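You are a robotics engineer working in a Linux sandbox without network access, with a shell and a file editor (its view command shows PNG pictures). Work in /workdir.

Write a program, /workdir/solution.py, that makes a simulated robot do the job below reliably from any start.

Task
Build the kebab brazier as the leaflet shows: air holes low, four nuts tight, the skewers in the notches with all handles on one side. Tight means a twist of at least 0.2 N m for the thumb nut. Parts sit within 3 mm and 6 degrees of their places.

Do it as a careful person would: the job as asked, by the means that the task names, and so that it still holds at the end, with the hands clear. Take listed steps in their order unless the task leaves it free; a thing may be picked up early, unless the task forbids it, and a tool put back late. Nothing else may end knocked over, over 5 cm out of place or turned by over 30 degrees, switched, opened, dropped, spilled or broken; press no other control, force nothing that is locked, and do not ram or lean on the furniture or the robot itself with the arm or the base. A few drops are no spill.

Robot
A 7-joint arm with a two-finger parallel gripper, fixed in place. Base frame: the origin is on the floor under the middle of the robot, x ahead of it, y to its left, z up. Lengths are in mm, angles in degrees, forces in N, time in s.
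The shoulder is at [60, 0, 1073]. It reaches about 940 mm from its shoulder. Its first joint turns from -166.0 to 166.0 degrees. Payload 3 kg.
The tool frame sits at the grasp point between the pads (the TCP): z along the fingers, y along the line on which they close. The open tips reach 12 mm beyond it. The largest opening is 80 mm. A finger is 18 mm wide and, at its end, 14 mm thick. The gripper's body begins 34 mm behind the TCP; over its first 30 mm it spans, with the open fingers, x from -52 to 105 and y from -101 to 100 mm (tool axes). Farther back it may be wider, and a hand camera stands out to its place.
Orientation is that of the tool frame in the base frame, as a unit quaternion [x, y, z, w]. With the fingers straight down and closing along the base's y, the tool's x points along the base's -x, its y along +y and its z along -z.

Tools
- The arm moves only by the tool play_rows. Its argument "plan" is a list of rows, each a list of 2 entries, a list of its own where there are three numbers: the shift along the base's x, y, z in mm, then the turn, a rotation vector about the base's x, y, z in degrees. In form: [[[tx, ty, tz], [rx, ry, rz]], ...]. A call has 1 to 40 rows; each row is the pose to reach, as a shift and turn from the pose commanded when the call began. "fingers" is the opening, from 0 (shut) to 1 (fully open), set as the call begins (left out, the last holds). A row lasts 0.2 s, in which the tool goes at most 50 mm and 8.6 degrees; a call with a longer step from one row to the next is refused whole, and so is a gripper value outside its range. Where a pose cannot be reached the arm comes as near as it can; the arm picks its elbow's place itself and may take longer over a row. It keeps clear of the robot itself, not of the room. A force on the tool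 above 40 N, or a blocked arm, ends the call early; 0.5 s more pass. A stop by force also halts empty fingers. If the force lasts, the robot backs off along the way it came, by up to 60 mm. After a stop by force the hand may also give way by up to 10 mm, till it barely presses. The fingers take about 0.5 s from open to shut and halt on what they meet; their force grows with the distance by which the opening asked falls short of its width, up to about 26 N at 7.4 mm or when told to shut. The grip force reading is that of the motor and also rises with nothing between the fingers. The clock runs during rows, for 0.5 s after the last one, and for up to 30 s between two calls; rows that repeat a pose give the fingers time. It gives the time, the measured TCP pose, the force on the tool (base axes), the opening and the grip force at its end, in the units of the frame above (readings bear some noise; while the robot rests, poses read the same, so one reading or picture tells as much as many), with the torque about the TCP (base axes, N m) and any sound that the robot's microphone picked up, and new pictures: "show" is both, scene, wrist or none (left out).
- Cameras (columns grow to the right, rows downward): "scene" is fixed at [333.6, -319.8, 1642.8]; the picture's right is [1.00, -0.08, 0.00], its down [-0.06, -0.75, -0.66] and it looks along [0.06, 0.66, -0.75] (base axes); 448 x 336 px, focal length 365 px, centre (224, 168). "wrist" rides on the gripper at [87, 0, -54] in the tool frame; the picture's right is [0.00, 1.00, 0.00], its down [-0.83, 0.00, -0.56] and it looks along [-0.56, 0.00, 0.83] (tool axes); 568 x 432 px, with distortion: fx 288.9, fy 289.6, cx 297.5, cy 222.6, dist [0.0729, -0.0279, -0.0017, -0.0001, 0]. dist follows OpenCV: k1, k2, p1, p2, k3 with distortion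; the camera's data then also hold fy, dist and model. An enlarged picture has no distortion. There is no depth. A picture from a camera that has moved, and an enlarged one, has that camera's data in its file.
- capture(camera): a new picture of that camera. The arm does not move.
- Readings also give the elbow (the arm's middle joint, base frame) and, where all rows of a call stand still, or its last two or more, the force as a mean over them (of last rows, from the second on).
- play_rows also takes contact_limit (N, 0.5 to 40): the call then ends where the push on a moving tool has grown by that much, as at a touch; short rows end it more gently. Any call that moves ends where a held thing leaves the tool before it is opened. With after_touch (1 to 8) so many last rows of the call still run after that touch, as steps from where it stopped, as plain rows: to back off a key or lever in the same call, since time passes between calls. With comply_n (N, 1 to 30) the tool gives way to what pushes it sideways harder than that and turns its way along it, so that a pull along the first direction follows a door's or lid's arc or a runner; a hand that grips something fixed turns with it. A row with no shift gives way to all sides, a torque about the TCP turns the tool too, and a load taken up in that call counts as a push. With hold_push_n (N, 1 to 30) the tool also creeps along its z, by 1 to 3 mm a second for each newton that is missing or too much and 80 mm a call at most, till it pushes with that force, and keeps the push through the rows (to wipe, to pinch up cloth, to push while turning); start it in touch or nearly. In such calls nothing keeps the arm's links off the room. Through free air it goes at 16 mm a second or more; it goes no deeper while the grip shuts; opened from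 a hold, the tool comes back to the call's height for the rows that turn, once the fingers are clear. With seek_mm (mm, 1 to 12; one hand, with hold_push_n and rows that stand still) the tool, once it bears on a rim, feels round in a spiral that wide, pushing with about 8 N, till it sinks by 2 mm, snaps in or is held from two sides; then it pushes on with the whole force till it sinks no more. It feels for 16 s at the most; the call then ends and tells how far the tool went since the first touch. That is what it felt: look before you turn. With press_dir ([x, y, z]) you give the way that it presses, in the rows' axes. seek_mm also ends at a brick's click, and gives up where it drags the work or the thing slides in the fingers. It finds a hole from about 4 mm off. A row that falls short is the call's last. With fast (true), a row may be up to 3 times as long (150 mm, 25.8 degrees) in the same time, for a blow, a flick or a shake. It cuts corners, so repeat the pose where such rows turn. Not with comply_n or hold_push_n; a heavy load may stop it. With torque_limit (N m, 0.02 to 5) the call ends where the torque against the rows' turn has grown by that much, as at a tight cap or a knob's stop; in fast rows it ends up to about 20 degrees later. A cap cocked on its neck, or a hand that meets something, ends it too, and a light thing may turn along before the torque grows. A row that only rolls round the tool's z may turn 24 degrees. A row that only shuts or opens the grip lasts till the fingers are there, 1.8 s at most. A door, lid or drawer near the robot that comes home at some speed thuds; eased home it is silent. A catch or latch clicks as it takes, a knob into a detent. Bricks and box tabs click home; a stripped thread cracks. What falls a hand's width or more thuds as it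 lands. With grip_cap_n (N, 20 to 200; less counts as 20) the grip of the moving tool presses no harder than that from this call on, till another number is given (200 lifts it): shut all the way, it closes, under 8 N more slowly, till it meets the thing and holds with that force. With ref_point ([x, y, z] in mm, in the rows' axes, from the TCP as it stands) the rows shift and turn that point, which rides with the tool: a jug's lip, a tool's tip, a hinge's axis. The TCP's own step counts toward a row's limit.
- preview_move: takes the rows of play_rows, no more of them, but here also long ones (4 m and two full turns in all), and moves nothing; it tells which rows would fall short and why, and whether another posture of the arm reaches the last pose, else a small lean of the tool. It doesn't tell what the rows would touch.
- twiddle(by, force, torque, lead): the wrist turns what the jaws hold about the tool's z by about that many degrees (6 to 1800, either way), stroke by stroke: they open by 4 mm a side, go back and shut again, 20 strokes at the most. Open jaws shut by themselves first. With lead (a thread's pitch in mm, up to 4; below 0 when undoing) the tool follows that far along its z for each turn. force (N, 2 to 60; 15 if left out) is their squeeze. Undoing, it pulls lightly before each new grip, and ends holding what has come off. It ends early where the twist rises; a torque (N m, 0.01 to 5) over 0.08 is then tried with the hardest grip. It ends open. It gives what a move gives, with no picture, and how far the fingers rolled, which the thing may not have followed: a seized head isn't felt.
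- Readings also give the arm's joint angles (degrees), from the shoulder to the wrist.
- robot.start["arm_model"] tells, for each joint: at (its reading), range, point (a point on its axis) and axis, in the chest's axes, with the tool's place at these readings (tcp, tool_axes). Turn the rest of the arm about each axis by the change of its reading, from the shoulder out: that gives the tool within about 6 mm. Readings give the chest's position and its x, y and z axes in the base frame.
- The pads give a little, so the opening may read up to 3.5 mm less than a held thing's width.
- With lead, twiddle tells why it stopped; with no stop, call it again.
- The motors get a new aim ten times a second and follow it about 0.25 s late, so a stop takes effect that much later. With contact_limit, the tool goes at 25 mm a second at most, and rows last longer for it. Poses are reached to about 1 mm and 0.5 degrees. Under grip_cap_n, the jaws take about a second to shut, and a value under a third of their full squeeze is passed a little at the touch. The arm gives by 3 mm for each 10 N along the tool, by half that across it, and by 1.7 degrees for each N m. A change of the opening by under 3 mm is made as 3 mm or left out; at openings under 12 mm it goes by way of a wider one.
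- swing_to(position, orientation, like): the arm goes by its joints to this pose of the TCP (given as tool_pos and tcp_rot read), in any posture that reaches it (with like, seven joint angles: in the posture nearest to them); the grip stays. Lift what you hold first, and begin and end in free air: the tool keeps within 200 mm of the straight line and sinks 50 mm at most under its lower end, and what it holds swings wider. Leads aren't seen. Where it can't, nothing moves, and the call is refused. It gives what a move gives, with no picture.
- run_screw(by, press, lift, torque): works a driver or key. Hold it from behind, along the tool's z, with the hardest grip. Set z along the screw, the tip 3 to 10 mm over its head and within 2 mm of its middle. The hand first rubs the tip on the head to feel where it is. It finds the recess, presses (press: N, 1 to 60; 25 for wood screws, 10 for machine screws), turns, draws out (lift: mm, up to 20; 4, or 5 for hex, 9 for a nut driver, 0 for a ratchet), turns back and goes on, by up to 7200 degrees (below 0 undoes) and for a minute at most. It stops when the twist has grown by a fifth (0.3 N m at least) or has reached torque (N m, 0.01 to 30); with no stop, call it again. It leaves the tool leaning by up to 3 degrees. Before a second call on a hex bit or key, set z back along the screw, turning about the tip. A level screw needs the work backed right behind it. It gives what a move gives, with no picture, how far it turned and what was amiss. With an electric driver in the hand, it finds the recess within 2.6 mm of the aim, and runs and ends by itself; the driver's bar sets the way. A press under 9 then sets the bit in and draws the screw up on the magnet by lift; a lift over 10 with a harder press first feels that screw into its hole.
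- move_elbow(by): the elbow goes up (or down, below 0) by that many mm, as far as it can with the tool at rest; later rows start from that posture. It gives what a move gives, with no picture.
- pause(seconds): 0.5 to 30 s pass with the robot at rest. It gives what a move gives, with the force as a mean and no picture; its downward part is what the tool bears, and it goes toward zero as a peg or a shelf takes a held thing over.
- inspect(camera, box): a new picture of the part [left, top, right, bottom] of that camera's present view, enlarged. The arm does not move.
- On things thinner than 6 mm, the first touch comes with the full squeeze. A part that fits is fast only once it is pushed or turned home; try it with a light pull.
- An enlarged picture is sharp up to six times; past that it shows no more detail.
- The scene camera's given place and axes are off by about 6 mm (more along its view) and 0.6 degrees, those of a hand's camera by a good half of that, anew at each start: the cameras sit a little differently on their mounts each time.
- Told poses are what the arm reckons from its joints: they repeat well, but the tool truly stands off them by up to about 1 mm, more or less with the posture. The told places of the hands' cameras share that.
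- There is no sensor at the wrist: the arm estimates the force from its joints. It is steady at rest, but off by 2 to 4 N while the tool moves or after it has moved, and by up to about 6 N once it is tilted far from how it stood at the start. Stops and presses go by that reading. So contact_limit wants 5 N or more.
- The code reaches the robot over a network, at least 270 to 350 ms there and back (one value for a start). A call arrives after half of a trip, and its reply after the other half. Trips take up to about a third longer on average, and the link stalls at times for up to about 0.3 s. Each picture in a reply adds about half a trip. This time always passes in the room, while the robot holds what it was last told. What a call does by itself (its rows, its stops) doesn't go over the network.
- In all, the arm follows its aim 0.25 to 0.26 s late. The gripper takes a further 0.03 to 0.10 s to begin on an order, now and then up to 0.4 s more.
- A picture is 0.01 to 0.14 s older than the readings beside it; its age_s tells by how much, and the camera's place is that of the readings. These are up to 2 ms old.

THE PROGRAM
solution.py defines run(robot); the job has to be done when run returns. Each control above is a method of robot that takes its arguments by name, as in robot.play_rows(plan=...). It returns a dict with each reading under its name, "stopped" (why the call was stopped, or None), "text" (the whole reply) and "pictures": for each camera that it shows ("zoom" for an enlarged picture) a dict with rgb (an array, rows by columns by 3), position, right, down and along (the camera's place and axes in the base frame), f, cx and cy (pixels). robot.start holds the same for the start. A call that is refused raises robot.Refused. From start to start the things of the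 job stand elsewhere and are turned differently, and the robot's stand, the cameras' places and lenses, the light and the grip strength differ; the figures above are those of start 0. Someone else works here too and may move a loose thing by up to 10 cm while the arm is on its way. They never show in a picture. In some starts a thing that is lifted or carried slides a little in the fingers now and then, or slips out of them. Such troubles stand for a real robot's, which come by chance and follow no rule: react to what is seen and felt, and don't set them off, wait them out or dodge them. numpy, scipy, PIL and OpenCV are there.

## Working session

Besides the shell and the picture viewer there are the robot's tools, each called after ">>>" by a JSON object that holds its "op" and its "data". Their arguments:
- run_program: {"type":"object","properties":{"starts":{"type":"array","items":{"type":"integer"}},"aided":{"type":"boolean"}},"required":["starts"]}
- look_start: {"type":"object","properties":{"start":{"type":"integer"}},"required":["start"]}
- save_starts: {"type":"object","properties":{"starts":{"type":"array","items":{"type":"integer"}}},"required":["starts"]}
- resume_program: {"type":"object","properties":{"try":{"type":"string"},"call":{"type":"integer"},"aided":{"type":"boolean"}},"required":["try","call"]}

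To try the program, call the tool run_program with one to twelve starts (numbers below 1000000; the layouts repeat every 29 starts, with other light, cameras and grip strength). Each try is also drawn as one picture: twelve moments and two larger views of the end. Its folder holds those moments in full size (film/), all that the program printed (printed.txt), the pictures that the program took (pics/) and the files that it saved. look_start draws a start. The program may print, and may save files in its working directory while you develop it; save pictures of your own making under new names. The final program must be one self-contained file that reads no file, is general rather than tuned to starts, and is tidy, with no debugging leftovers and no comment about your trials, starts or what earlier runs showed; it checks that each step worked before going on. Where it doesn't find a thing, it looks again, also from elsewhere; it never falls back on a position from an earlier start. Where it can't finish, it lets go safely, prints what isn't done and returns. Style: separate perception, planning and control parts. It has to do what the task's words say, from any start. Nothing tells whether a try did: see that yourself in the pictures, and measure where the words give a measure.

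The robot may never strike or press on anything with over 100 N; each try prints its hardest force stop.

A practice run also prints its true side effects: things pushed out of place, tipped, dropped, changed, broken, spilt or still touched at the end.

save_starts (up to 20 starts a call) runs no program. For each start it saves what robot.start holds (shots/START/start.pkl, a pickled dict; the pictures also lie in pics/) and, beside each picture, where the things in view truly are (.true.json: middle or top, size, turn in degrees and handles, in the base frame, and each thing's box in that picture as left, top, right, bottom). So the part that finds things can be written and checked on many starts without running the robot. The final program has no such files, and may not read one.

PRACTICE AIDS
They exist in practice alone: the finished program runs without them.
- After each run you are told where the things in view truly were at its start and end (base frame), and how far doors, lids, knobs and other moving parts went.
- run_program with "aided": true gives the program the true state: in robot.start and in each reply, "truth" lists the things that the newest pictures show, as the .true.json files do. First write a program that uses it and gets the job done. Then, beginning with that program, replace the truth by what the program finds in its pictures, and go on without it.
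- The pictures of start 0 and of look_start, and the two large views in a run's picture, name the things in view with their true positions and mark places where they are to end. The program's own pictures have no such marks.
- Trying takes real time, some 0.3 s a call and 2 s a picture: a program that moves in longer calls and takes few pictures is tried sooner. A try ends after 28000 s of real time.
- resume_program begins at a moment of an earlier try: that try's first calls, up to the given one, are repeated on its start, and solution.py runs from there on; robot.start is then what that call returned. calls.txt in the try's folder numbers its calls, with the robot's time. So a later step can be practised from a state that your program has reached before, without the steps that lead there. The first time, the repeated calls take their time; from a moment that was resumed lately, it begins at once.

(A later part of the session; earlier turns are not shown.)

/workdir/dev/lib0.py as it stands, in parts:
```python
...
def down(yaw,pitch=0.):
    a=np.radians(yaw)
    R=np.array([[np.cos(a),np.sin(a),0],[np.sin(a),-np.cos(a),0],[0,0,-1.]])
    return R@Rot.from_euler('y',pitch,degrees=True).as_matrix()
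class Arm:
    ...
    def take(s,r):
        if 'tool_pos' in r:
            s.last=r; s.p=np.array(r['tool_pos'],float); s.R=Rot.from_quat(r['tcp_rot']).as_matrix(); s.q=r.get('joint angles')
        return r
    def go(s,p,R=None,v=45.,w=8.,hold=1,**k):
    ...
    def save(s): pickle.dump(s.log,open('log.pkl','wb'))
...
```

View /workdir/tmp/a.png

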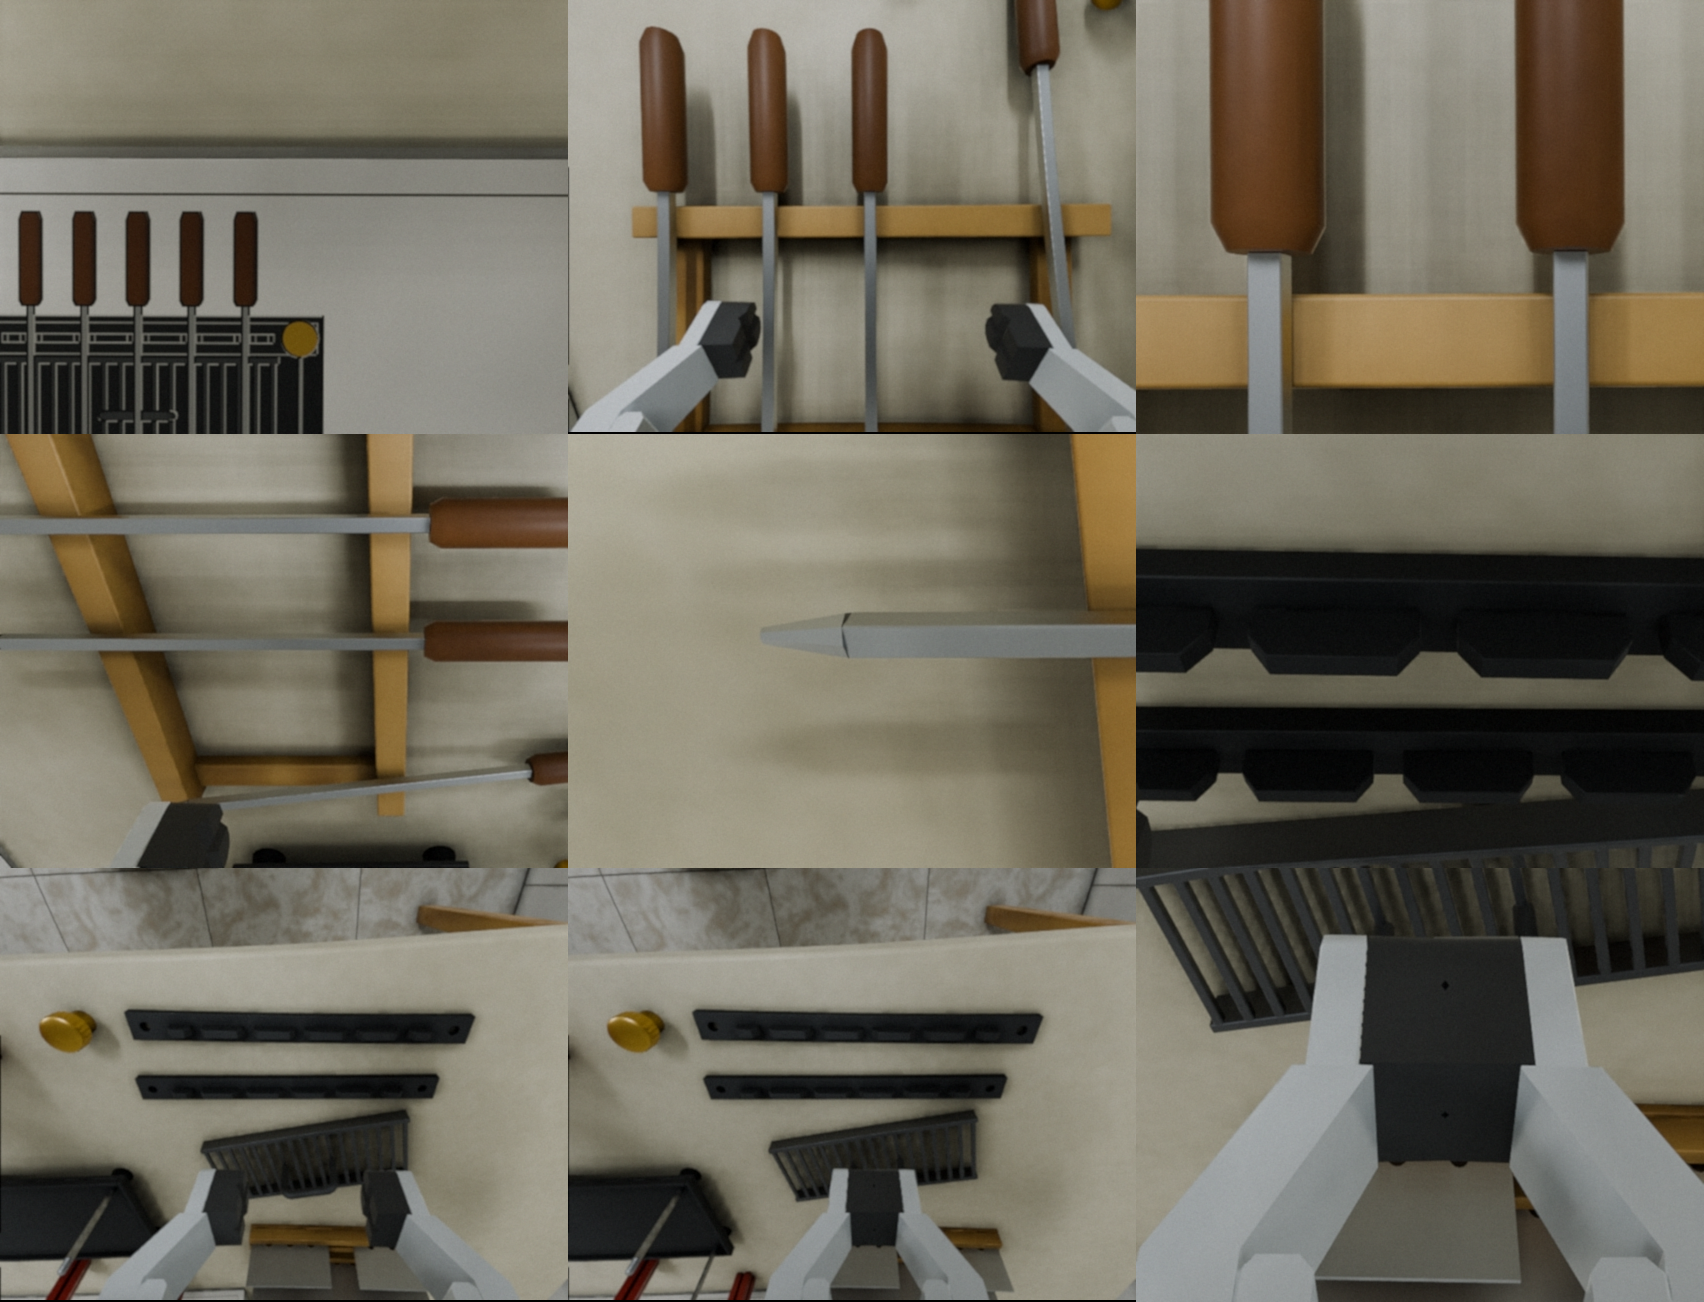

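```bash
cd /workdir; cat > dev/meas.py <<'E'
import numpy as np, cv2, pickle
from scipy.spatial.transform import Rotation as Rot
from scipy.optimize import least_squares
from scipy.ndimage import map_coordinates, gaussian_filter1d
def load(*runs):
    D={}
    for r in runs:
        for l in pickle.load(open(f'/workdir/runs/{r}/log.pkl','rb')): D[l['name']]=l
    return D
class V:
    def __init__(s,pic,he=np.zeros(6)):
        s.pic=pic; s.rgb=pic['rgb'].astype(np.float32)
        A=np.array([pic['right'],pic['down'],pic['along']]).T
        u,_,vt=np.linalg.svd(A); s.A0=u@vt; s.p0=np.array(pic['position'],float)
        s.f=np.array([pic['f'],pic.get('fy',pic['f'])]); s.c=np.array([pic['cx'],pic['cy']]); s.d=pic.get('dist',np.zeros(5)); s.set(he)
    def set(s,he,pe=None):
        s.p=s.p0+s.A0@he[:3]; s.A=s.A0@Rot.from_rotvec(np.radians(he[3:6])).as_matrix()
        if pe is not None:
            s.p=s.p+pe[:3]; s.A=Rot.from_rotvec(np.radians(pe[3:6])).as_matrix()@s.A
    def proj(s,X):
        Q=(np.asarray(X,float)-s.p)@s.A; x=Q[...,0]/Q[...,2]; y=Q[...,1]/Q[...,2]; k1,k2,p1,p2,k3=s.d; r=x*x+y*y; k=1+k1*r+k2*r*r
        return np.stack([x*k+2*p1*x*y+p2*(r+2*x*x),y*k+p1*(r+2*y*y)+2*p2*x*y],-1)*s.f+s.c-OFF
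    def ray(s,uv):
        K=np.array([[s.f[0],0,s.c[0]-OFF],[0,s.f[1],s.c[1]-OFF],[0,0,1]])
        n=cv2.undistortPoints(np.array(uv,float).reshape(-1,1,2),K,np.array(s.d,float)).reshape(-1,2)
        return np.c_[n,np.ones(len(n))]@s.A.T
    def onz(s,uv,z):
        r=s.ray(uv); return s.p+r*((z-s.p[2])/r[:,2])[:,None]
OFF=0.5
def box(x0,x1,y0,y1,z0,z1): return np.array([[x,y,z] for x in(x0,x1) for y in(y0,y1) for z in(z0,z1)],float)
def cyl(r,z0,z1,c=(0,0),n=24,r1=None):
    a=np.arange(n)*2*np.pi/n
    return np.vstack([np.c_[c[0]+rr*np.cos(a),c[1]+rr*np.sin(a),np.full(n,z)] for rr,z in((r,z0),(r if r1 is None else r1,z1))])
def place(P,x,y,z,yaw): return P@Rot.from_euler('z',yaw,degrees=True).as_matrix().T+[x,y,z]
def draw(v,prims,sc=2,col=(0,255,0),img=None,allv=False):
    if img is None: img=cv2.resize(v.pic['rgb'][...,::-1],None,fx=sc,fy=sc,interpolation=cv2.INTER_CUBIC).copy()
    for P in prims:
        Q=(P-v.p)@v.A; n=(Q[:,:2]/Q[:,2:]).astype(np.float32); h=cv2.convexHull(n,returnPoints=False)[:,0]
        for a,b in zip(h,np.roll(h,-1)):
            t=np.linspace(0,1,12)[:,None]; uv=(v.proj(P[a]*(1-t)+P[b]*t)+.5)*sc-.5
            cv2.polylines(img,[np.round(uv*16).astype(np.int32)],False,col,1,cv2.LINE_AA,4)
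    return img
def outline(v,prims,step=4):
    hs=[];out=[]
    for P in prims:
        Q=(P-v.p)@v.A; n=(Q[:,:2]/Q[:,2:]*v.f[0]).astype(np.float32); h=cv2.convexHull(n,returnPoints=False)[:,0]; hs.append((n,h))
    for k,(n,h) in enumerate(hs):
        for a,b in zip(h,np.roll(h,-1)):
            L=np.linalg.norm(n[a]-n[b]); m=int(L/step+.6)
            for t in (np.arange(m)+.5)/max(m,1):
                q=n[a]*(1-t)+n[b]*t
                if any(j!=k and cv2.pointPolygonTest(n2[h2],(float(q[0]),float(q[1])),True)>-.3 for j,(n2,h2) in enumerate(hs)): continue
                za,zb=((prims[k][[a,b]]-v.p)@v.A)[:,2]; t3=t/zb/(t/zb+(1-t)/za)
                out.append((k,a,b,t3))
    return out
def pts(prims,S):
    return np.array([prims[k][a]*(1-t)+prims[k][b]*t for k,a,b,t in S])
def match(v,prims,score,rng,step=4,thr=.25):
    S=outline(v,prims,step)
    if not S: return [],None,None
    X=pts(prims,S); X2=pts(prims,[(k,a,b,t+.01) for k,a,b,t in S])
    u=v.proj(X); d=v.proj(X2)-u; d/=np.linalg.norm(d,axis=1)[:,None]; n=np.c_[d[:,1],-d[:,0]]
    ts=np.arange(-rng-3,rng+3.01,.5); G=u[:,None]+n[:,None]*ts[None,:,None]
    H,W=score.shape; Q=(X-v.p)@v.A; ok=(G[...,0].min(1)>1)&(G[...,0].max(1)<W-2)&(G[...,1].min(1)>1)&(G[...,1].max(1)<H-2)&(np.hypot(Q[:,0],Q[:,1])<1.4*Q[:,2])
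    pr=map_coordinates(score,[G[...,1],G[...,0]],order=1)
    g=-gaussian_filter1d(pr,2,axis=1,order=1)*2*2.5*1.3; g[:,:6]=0; g[:,-6:]=0
    i=g.argmax(1); i=np.clip(i,1,len(ts)-2); r=np.arange(len(i)); a,b,c=g[r,i-1],g[r,i],g[r,i+1]
    off=ts[i]+.5*np.clip(.5*(a-c)/(a-2*b+c-1e-9),-1,1); ok&=(b>thr)&(i>6)&(i<len(ts)-7)
    return [s for s,o in zip(S,ok) if o],(u+n*off[:,None])[ok],n[ok]
def fit(views,scores,model,x0,rngs=(12,6,3,2),prior=None,setup=None,step=4,thr=.25):
    x=np.array(x0,float)
    for rng in rngs:
        if setup: setup(x)
        M=[match(v,model(x),sc,rng,step,thr) for v,sc in zip(views,scores)]
        def res(x):
            if setup: setup(x)
            pr=model(x); r=[((v.proj(pts(pr,S))-u)*n).sum(1) for v,(S,u,n) in zip(views,M) if S]
            return np.concatenate(r+([prior(x)] if prior else []))
        o=least_squares(res,x,loss='soft_l1' if rng>3 else 'cauchy',f_scale=max(.3,rng/6)); x=o.x
    if setup: setup(x)
    print('n',[len(m[0]) for m in M],'mad %.3f'%np.median(np.abs(o.fun)))
    return x
def dark(v):
    g=v.rgb.mean(2); return 1-np.clip(g/np.percentile(g,75),0,1.)
def red(v):
    r,g,b=np.moveaxis(v.rgb,2,0); return np.clip((r-g)/(r+g+10)*2,0,1)
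def gold(v):
    r,g,b=np.moveaxis(v.rgb,2,0); return np.clip((g-b)/(g+b+10)*1.5,0,1)
E
cat > tmp/m1.py <<'E'
import sys; sys.path.insert(0,'/workdir/dev')
from meas import *
import meas
D=load('004_start0','005_start0','006_start0')
names=['cal%d'%i for i in range(9)]+['base_a','over','rod_a','cal8_0','cal8_1','cal8_2','cal8_3']
views=[V(D[n]['pic']) for n in names]; sc=[dark(v) for v in views]
def setup(x):
    for v in views: v.set(x[7:13])
def model(x): return [place(box(-x[3]/2,x[3]/2,-x[4]/2,x[4]/2,x[5],x[6]),x[0],x[1],0,x[2])]
for off in (0.5,0.):
  meas.OFF=off
  x=fit(views,sc,model,[380,451,-45,260,140,748,758,0,0,0,0,0,0],rngs=(14,8,4,2,2),setup=setup,step=8)
  print(off,np.round(x,2))
cv2.imwrite('/workdir/tmp/a.png',np.vstack([np.hstack([draw(views[i],model(x),1)[:432] for i in r]) for r in((2,8,11),(12,13,9))]))
E
python3 tmp/m1.py
```

```text
n [47, 60, 86, 70, 48, 59, 72, 66, 73, 78, 50, 54, 62, 57, 65, 42] mad 0.152
0.5 [ 3.7947e+02  4.5175e+02 -4.4710e+01  2.6156e+02  1.4160e+02  7.5552e+02
  7.6464e+02 -2.7800e+00  2.5000e+00  1.9200e+00 -1.4000e-01 -1.4000e-01
 -4.8000e-01]
n [47, 60, 86, 70, 48, 59, 72, 66, 72, 79, 49, 54, 62, 57, 65, 42] mad 0.204
0.0 [ 3.7948e+02  4.5162e+02 -4.4800e+01  2.6159e+02  1.4162e+02  7.5571e+02
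  7.6430e+02 -2.3900e+00  2.9100e+00  2.2000e+00 -1.0000e-01 -1.7000e-01
 -3.9000e-01]
```

```bash
cd /workdir; cat > tmp/m2.py <<'E'
import sys; sys.path.insert(0,'/workdir/dev')
from meas import *
np.set_printoptions(suppress=True,linewidth=200)
D=load('004_start0','005_start0','006_start0')
names=['cal%d'%i for i in range(9)]+['base_a','rod_a']
NV=len(names)
views=[V(D[n]['pic']) for n in names]
posts=[(287,336,-158),(423,654,-127),(183,349,-143),(464,529,22)]
def post(x,y,z,yaw): return [place(box(a,a+8.5,b,b+8.5,0,60),x,y,z,yaw) for a in(-11,2.5) for b in(-11,2.5)]
def setup(x):
    for i,v in enumerate(views): v.set(x[7:13],x[13+6*i:19+6*i])
def model(x): return [place(box(-x[3]/2,x[3]/2,-x[4]/2,x[4]/2,x[5],x[6]),x[0],x[1],0,x[2])]
x=fit(views,[dark(v) for v in views],model,[379.5,451.7,-44.7,261.5,141.6,755,764.6,-2.8,2.5,1.9,-.14,-.14,-.48]+[0]*6*NV,rngs=(4,2,2),setup=setup,step=5,prior=lambda x:x[13:]*np.tile([1,1,1,10,10,10],NV)*.3)
print(np.round(x[:13],2)); print(np.round(x[13:].reshape(-1,6),2))
he=x[7:13].copy()
for p in posts:
    vs=[v for v in views if 20<v.proj(np.array([p[0],p[1],770]))[0]<548 and 20<v.proj(np.array([p[0],p[1],770]))[1]<300]
    def pm(y): return [place(box(-y[4],y[4],-y[4],y[4],0,y[5]),*y[:4])]
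    y=fit(vs,[red(v) for v in vs],pm,[p[0],p[1],740,p[2],11,62],rngs=(6,3,2,2),step=2)
    print(p,np.round(y,2))
np.save('/workdir/tmp/he0.npy',he)
E
python3 tmp/m2.py
```

```text
n [76, 99, 141, 109, 75, 94, 116, 106, 113, 126, 90] mad 0.079
[379.04 451.1  -44.96 259.96 140.73 756.86 766.85  -2.     2.22   0.88  -0.3   -0.29  -0.28]
[[-0.35 -0.39  0.41 -0.09  0.01 -0.05]
 [-0.38  0.7   0.11 -0.26  0.04 -0.07]
 [ 0.22  0.31  0.   -0.18  0.06  0.02]
 [ 1.18 -0.17 -0.18 -0.    0.21  0.05]
 [ 0.05 -0.3   0.5   0.01  0.01  0.09]
 [-0.26 -0.05 -0.26 -0.03  0.11  0.01]
 [-0.58  0.18 -0.32 -0.12  0.05  0.03]
 [ 0.61 -0.13 -0.89 -0.21  0.38 -0.03]
 [ 0.07 -0.16 -0.03 -0.01  0.01 -0.04]
 [-0.19  0.13  0.04 -0.16  0.12  0.04]
 [ 0.19  0.04  0.4  -0.06  0.03 -0.04]]
n [71, 82, 55, 59, 73, 106] mad 0.485
(287, 336, -158) [ 285.9   336.12  745.09 -157.52   10.46   56.46]
n [80, 59, 58, 68, 86, 62] mad 0.251
(423, 654, -127) [ 421.57  653.6   745.71 -125.15   10.44   56.11]
n [48, 79, 56, 57] mad 0.380
(183, 349, -143) [ 180.94  348.44  743.96 -147.79   10.22   56.89]
n [60, 62, 52, 64, 66, 38, 52] mad 0.308
(464, 529, 22) [461.89 528.11 746.4   22.02  10.25  55.64]
```

```bash
cd /workdir; cat > tmp/m3.py <<'E'
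import sys; sys.path.insert(0,'/workdir/dev')
from meas import *
np.set_printoptions(suppress=True,linewidth=200)
D=load('004_start0','005_start0','006_start0')
he=np.load('/workdir/tmp/he0.npy')
def rd(v):
    r,g,b=np.moveaxis(v.rgb,2,0); return 1-np.clip(g/np.percentile(g,60),0,1)
def post(y):
    o,i,c,h,H=y[4:9]; P=[]
    for sx in(-1,1):
        for sy in(-1,1):
            B=np.vstack([box(i,o,i,o,0,H-h),box(i+c,o-c,i+c,o-c,H,H)[::2]])*[sx,sy,1]
            P.append(place(B,*y[:4]))
    return P+[place(cyl(y[9],0,H),*y[:4])]
vs=[V(D[n]['pic'],he) for n in('post_b','post_d')]
def setup(y): vs[1].set(he,np.r_[y[10:13],0,0,0])
y=fit(vs,[red(v) for v in vs],post,[286,336,741,-158,11,2.5,1.2,4,62,6,0,0,0],rngs=(25,15,8,4,3,2),step=3,setup=setup,prior=lambda y:np.r_[(y[8]-62)*20,(y[4]-11)*100,y[9]-6,y[10:13]*.3],thr=.1)
print(np.round(y,2))
cv2.imwrite('/workdir/tmp/a.png',np.hstack([draw(v,post(y),2)[:,250:900] for v in vs]))
# nut
def nut(y):
    R,r,rb,z1,z2,H,rt,z3=y[3:11]
    return [place(p,y[0],y[1],y[2],0) for p in (cyl(R,z2,z3),cyl(R,z3,H,r1=rt),cyl(r,0,z2),cyl(rb,0,z1,r1=r))]
vs=[V(D[n]['pic'],he) for n in('nut_a','nut_b')]
y=fit(vs,[gold(v) for v in vs],nut,[447,141,741,12,6,8,5,13,26,11,24.5],rngs=(40,25,15,8,4,3,2),step=3,prior=lambda y:np.r_[(y[8]-26)*20,(y[6]-5)*.3,(y[9]-11)*.3],thr=.1)
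print(np.round(y,2))
b=np.hstack([draw(v,nut(y),2)[:,250:1100] for v in vs])
a=cv2.imread('/workdir/tmp/a.png'); a=np.hstack([a,np.zeros((a.shape[0],b.shape[1]-a.shape[1],3),np.uint8)])
cv2.imwrite('/workdir/tmp/a.png',cv2.resize(np.vstack([a,b]),None,fx=.75,fy=.75,interpolation=cv2.INTER_AREA))
E
python3 tmp/m3.py
```

```text
n [400, 284] mad 0.161
[ 286.12  336.38  733.7  -157.54   11.44    2.48    1.08    2.49   62.      6.31   -3.45   -1.98   -2.28]
n [7, 8] mad 0.826
[ 4.47160000e+02  1.42760000e+02  7.41220000e+02  1.28500000e+01  6.87000000e+00  8.74000000e+00  1.69000000e+00  1.41500000e+01  2.60000000e+01  1.10000000e+01 -4.37767748e+09]
```

View /workdir/tmp/a.png

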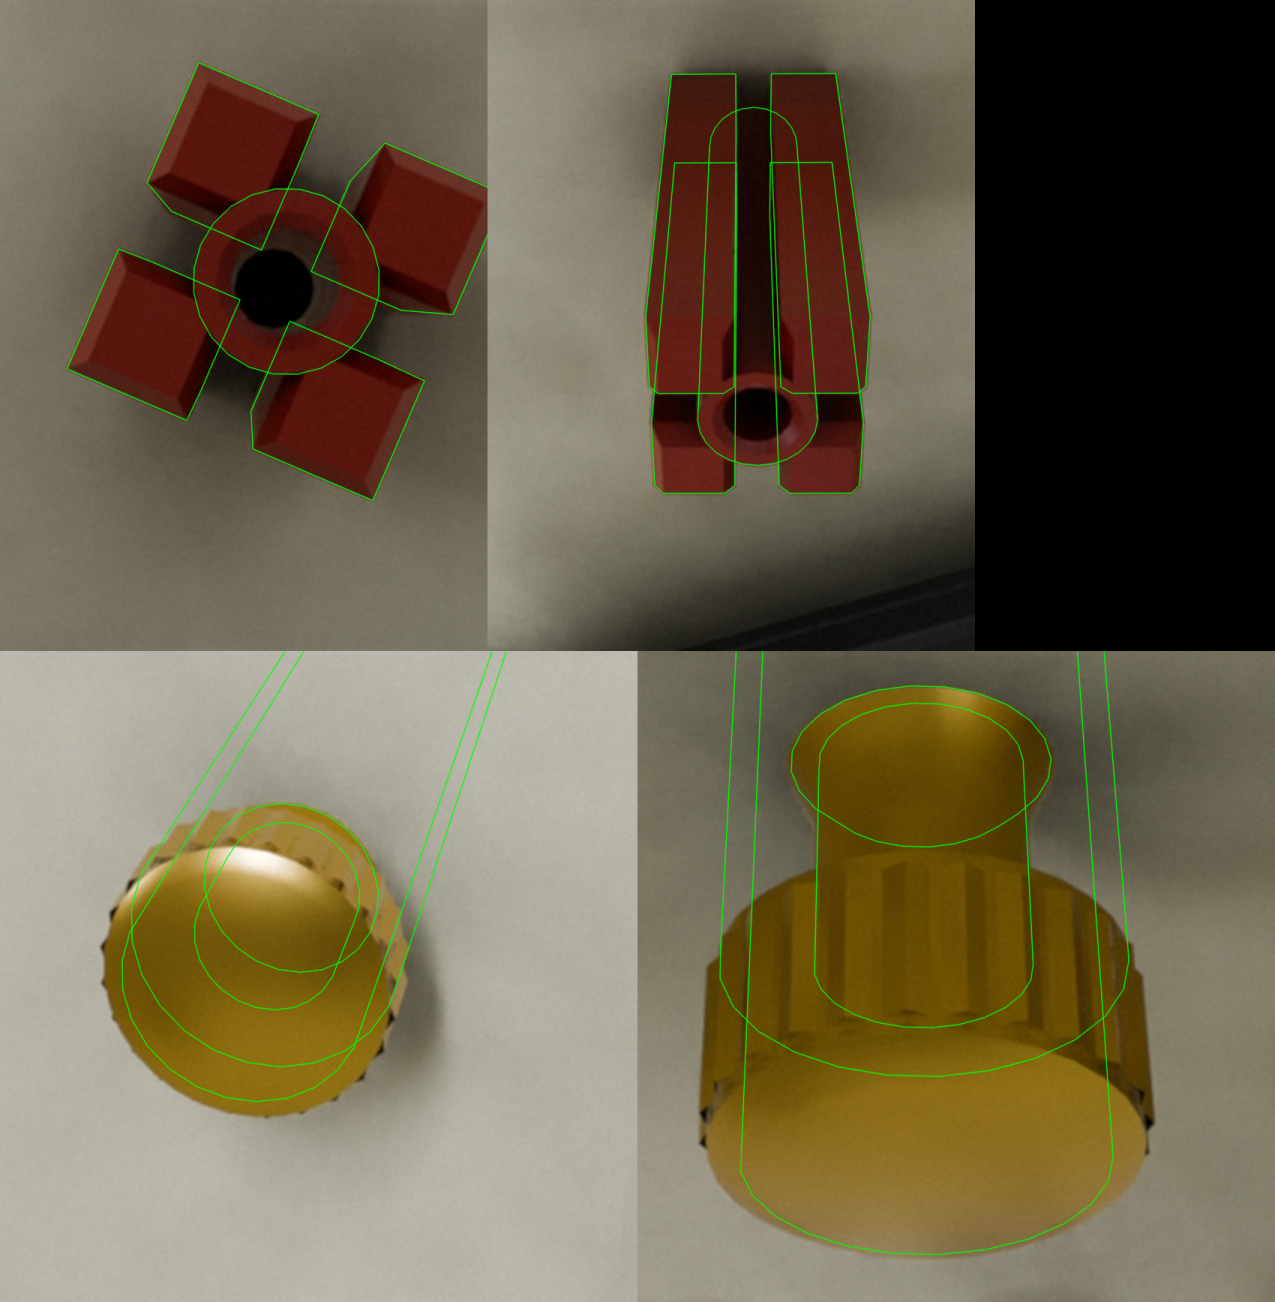

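```bash
cd /workdir; cat dev/lib0.py > solution.py; cat >> solution.py <<'E'
def run(robot):
    a=Arm(robot)
    cmd=[a.p.copy(),a.R.copy()]
    def go2(p,R,n=None,hold=1,**k):
        d=np.array(p,float)-cmd[0]; rv=Rot.from_matrix(R@cmd[1].T).as_rotvec(degrees=True)
        n=n or max(1,int(np.ceil(max(np.linalg.norm(d)/45,np.linalg.norm(rv)/8))))
        r=a.take(robot.play_rows(plan=[[list(d*i/n),list(rv*i/n)] for i in list(range(1,n+1))+[n]*hold],**k))
        cmd[0]=np.array(p,float); cmd[1]=R
        P('cmd',np.round(p,1),'err',np.round(a.p-p,2),np.round(Rot.from_matrix(a.R@R.T).as_rotvec(degrees=True),2),a.q,r['wrist_force'],r['clock'])
        return r
    R=down(225)
    go2(a.p+[0,0,40],a.R)
    go2([380,451,980],R)
    go2([380,451,980],R)
    go2([380,451,980],R,hold=4)
    for i in range(3): go2([380,451,980-10*(i+1)],R)
    for i in range(4): go2([380+.3*(i+1),451,950],R)
    for i in range(3): go2([381.2-.3*(i+1),451,950],R)
    r=a.take(robot.move_elbow(by=200)); P(r['text'])
    go2([380,451,950],R)
    T=np.array([400,400,930.])
    for i in range(5): a.go(T,R)
    a.go(T-[0,0,30],R,v=5); a.go(T,R,v=5)
    r=a.take(robot.swing_to(position=[600,200,950],orientation=list(Rot.from_matrix(down(400)).as_quat()),like=[20,20,0,110,0,60,-200])); P(r['text'])
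    r=a.take(robot.swing_to(position=[200,700,950],orientation=list(Rot.from_matrix(down(220)).as_quat()),like=[78,40,0,80,0,60,38])); P(r['text'])
    r=robot.preview_move(plan=[[[50,150,-130],[0,0,0]]]); P(r)
    r=a.take(robot.play_rows(plan=[[[0,0,0],[0,0,23*i]] for i in range(1,6)],show='wrist')); P(r['text'], r.keys())
    r=robot.capture(camera='wrist'); P(r['text'],r.keys())
    r=robot.pause(seconds=.5); P(r['text'],r.keys())
E
```

```text
(no output)
```

>>> {"op": "run_program", "data": {"starts": [0]}}

```text
start 0: the program ran to its end; ended at 51 s after 29 calls; force stops 0; side effects: none; picture: runs/007_start0/film.png
truly, at the start (base frame, mm): corner post middle [287.0, 336.0, 771.0], turned -158.0 degrees; corner post middle [423.0, 654.0, 771.0], turned -127.0 degrees; corner post middle [183.0, 349.0, 771.0], turned -143.0 degrees; corner post middle [464.0, 529.0, 771.0], turned 22.0 degrees; long plate middle [212.0, 778.0, 775.0], turned -50.0 degrees; short plate middle [139.0, 800.0, 775.0], turned -50.0 degrees; notched rail middle [4.0, 521.0, 749.0], turned -48.0 degrees; long plate middle [244.0, 805.0, 775.0], turned -50.0 degrees; short plate middle [222.0, 702.0, 775.0], turned -50.0 degrees; notched rail middle [51.0, 549.0, 749.0], turned -47.0 degrees; coal grate middle [103.0, 623.0, 766.0], turned -36.0 degrees; short skewer middle [498.0, 275.0, 764.0], turned -46.0 degrees; short skewer middle [696.0, 111.0, 746.0], turned -28.0 degrees; short skewer middle [592.0, 257.0, 764.0], turned -47.0 degrees; short skewer middle [623.0, 225.0, 764.0], turned -47.0 degrees; short skewer middle [653.0, 193.0, 764.0], turned -47.0 degrees
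truly, at the end (base frame, mm): corner post middle [287.0, 336.0, 771.0], turned -158.0 degrees; corner post middle [423.0, 654.0, 771.0], turned -127.0 degrees; corner post middle [183.0, 349.0, 771.0], turned -143.0 degrees; corner post middle [464.0, 529.0, 771.0], turned 22.0 degrees; long plate middle [212.0, 778.0, 775.0], turned -50.0 degrees; short plate middle [139.0, 800.0, 775.0], turned -50.0 degrees; notched rail middle [4.0, 521.0, 749.0], turned -48.0 degrees; long plate middle [244.0, 805.0, 775.0], turned -50.0 degrees; short plate middle [222.0, 702.0, 775.0], turned -50.0 degrees; notched rail middle [51.0, 549.0, 749.0], turned -47.0 degrees; coal grate middle [103.0, 623.0, 766.0], turned -36.0 degrees; short skewer middle [498.0, 275.0, 764.0], turned -46.0 degrees; short skewer middle [696.0, 111.0, 746.0], turned -28.0 degrees; short skewer middle [592.0, 257.0, 764.0], turned -47.0 degrees; short skewer middle [623.0, 225.0, 764.0], turned -47.0 degrees; short skewer middle [653.0, 193.0, 764.0], turned -47.0 degrees
```

```bash
cd /workdir; cat runs/007_start0/out.txt | grep -v "^chest\|^torque\|^opening\|^gripper_f" | cut -c1-330
```

```text
cmd [ -11.   423.2 1044.7] err [0.1 0.  0.2] [ 0.11  0.   -0.11] [53.9, -25.9, 43.4, 142.1, 20.5, 58.9, 83.3] [1.5, 0.0, -0.7] 1.1
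cmd [380 451 980] err [ 0.1 -0.7 -0.3] [-0.09  0.21  0.03] [34.8, 7.6, 20.1, 123.8, -3.2, 49.3, 11.9] [1.6, 0.5, -1.1] 4.0
cmd [380 451 980] err [ 0.  -0.7 -0.4] [-0.04  0.11 -0.08] [34.8, 7.6, 20.1, 123.9, -3.2, 49.1, 12.0] [1.5, 0.5, -1.3] 5.4
cmd [380 451 980] err [ 0.  -0.7 -0.4] [-0.04  0.11 -0.08] [34.8, 7.6, 20.1, 123.9, -3.2, 49.1, 12.0] [1.5, 0.4, -1.3] 7.3
cmd [380 451 970] err [ 0.  -0.4 -0.4] [-0.04  0.11 -0.08] [34.9, 8.5, 20.1, 124.3, -3.7, 47.8, 12.4] [2.4, 0.0, -0.1] 8.6
cmd [380 451 960] err [ 0.1 -0.4  0. ] [-0.04  0.11 -0.08] [34.9, 9.4, 20.0, 124.8, -4.2, 46.5, 12.7] [2.9, 0.0, 0.1] 9.8
cmd [380 451 950] err [ 0.  -0.2  0.3] [-0.04  0.11 -0.08] [35.0, 10.4, 19.9, 125.1, -4.7, 45.3, 13.0] [2.2, 0.6, -0.6] 11.1
cmd [380.3 451.  950. ] err [-0.2 -0.2  0.5] [-0.04  0.11 -0.08] [35.0, 10.4, 19.9, 125.1, -4.7, 45.3, 13.0] [2.2, 0.5, -0.7] 12.3
cmd [380.6 451.  950. ] err [-0.5 -0.2  0.4] [-0.04  0.11 -0.08] [35.0, 10.4, 19.9, 125.1, -4.7, 45.3, 13.0] [2.2, 0.6, -0.7] 13.6
cmd [380.9 451.  950. ] err [ 0.3 -0.4  0.2] [-0.04  0.11 -0.08] [35.0, 10.5, 19.8, 125.0, -4.8, 45.3, 13.0] [1.7, 0.6, -0.8] 14.8
cmd [381.2 451.  950. ] err [ 0.  -0.4  0.2] [-0.04  0.11 -0.08] [35.0, 10.5, 19.8, 125.0, -4.8, 45.3, 13.0] [1.6, 0.5, -0.9] 16.1
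cmd [380.9 451.  950. ] err [ 0.3 -0.4  0.2] [-0.04  0.11 -0.08] [35.0, 10.5, 19.8, 125.0, -4.8, 45.3, 13.0] [1.7, 0.6, -0.9] 17.4
cmd [380.6 451.  950. ] err [ 0.6 -0.4  0.2] [-0.04  0.11 -0.08] [35.0, 10.5, 19.8, 125.0, -4.8, 45.3, 13.0] [1.7, 0.6, -0.9] 18.6
cmd [380.3 451.  950. ] err [-0.3 -0.3  0.6] [-0.04  0.11 -0.08] [35.0, 10.4, 19.9, 125.2, -4.7, 45.2, 13.0] [2.1, 0.6, -0.8] 19.9
clock: 21.1
tool_pos: [380.1, 450.7, 950.5]
tcp_rot: [-0.382, 0.924, 0.0, -0.001]
wrist_force: [2.1, 0.5, -0.7]
joint angles: [35.0, 10.4, 19.9, 125.1, -4.7, 45.2, 13.0]
elbow: [153.2, 99.0, 1370.1]
out of reach, approached as far as the arm can: row 1
cmd [380 451 950] err [ 0.1 -0.3  0.5] [-0.04  0.11 -0.08] [35.0, 10.4, 19.9, 125.1, -4.7, 45.2, 13.0] [2.0, 0.5, -0.8] 22.3
go [400. 400. 930.] err [ 0.1  0.3 -0.8] [ 0.04 -0.11  0.08] q [31.5, 8.3, 18.1, 131.5, -3.7, 40.7, 7.4] F [1.6, -0.3, 0.2] None clk 24.0 rt 0.5
go [400. 400. 930.] err [-0.2  0.2  0.3] [0.08 0.41 0.08] q [31.7, 8.1, 18.0, 131.7, -4.3, 40.4, 7.9] F [1.7, -0.4, -0.5] None clk 25.3 rt 0.4
go [400. 400. 930.] err [-0.1  0.2  0.3] [-0.06 -0.15 -0.39] q [31.5, 8.2, 18.1, 131.5, -3.7, 40.8, 6.9] F [1.6, -0.2, -0.8] None clk 26.5 rt 0.3
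go [400. 400. 930.] err [-0.2 -0.7 -0.7] [-0.06 -0.15  0.08] q [31.5, 8.2, 18.1, 131.7, -3.7, 40.6, 7.3] F [2.1, -0.1, -0.5] None clk 27.8 rt 0.4
go [400. 400. 930.] err [-0.1  0.5  0.5] [-0.06 -0.15  0.08] q [31.5, 8.2, 18.1, 131.5, -3.7, 40.8, 7.4] F [2.0, -0.7, -0.6] None clk 29.0 rt 0.3
go [400. 400. 900.] err [ 0.2 -0.1  0. ] [0.02 0.26 0.08] q [32.0, 11.8, 17.4, 132.4, -6.3, 36.4, 9.3] F [2.1, 0.3, 0.9] None clk 31.5 rt 0.6
go [400. 400. 930.] err [ 0.5 -0.1  0.1] [-0.11 -0.04  0.08] q [31.4, 8.2, 18.2, 131.5, -3.7, 40.7, 7.3] F [1.8, -0.8, -0.8] None clk 33.9 rt 0.6
clock: 39.8
tool_pos: [600.2, 199.9, 949.7]
tcp_rot: [0.939, 0.343, 0.001, 0.001]
wrist_force: [1.8, 0.3, -0.6]
joint angles: [8.3, 13.5, 12.3, 120.4, -4.0, 46.4, -197.0]
elbow: [208.2, 40.3, 1360.9]
clock: 46.3
tool_pos: [199.9, 700.1, 949.5]
tcp_rot: [-0.344, 0.939, -0.002, -0.001]
wrist_force: [4.0, -0.9, -1.0]
joint angles: [79.5, 36.3, -1.0, 84.0, 0.6, 60.0, 38.1]
elbow: [108.1, 249.1, 1278.9]
{'stopped': None, 'text': 'would fall short: row 1 (row 1: the arm is stretched; short by 82.0 mm and 0.0 degrees; no clear posture reaches the last pose from here)', 'would fall short': 'row 1 (row 1: the arm is stretched; short by 82.0 mm and 0.0 degrees; no clear posture reaches the last pose from here)', 'pictures': {}}
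clock: 48.6
tool_pos: [199.1, 700.4, 950.1]
tcp_rot: [0.977, -0.212, 0.001, 0.002]
wrist_force: [2.5, -0.1, -0.4]
joint angles: [64.8, 37.7, 18.1, 83.6, -12.7, 61.0, -69.9]
elbow: [145.0, 242.1, 1274.8]
joints allow a turn about the tool's z of: [210.0, -150.0]
taken dict_keys(['stopped', 'text', 'taken', 'pictures'])
clock: 50.6
tool_pos: [199.7, 700.2, 950.0]
tcp_rot: [0.976, -0.217, 0.0, 0.002]
wrist_force: [2.5, -0.2, -0.9]
mean force: [2.42, -0.22, -0.8]
joint angles: [64.9, 37.6, 18.0, 83.7, -12.5, 60.9, -69.5]
elbow: [145.0, 242.1, 1274.8]
```

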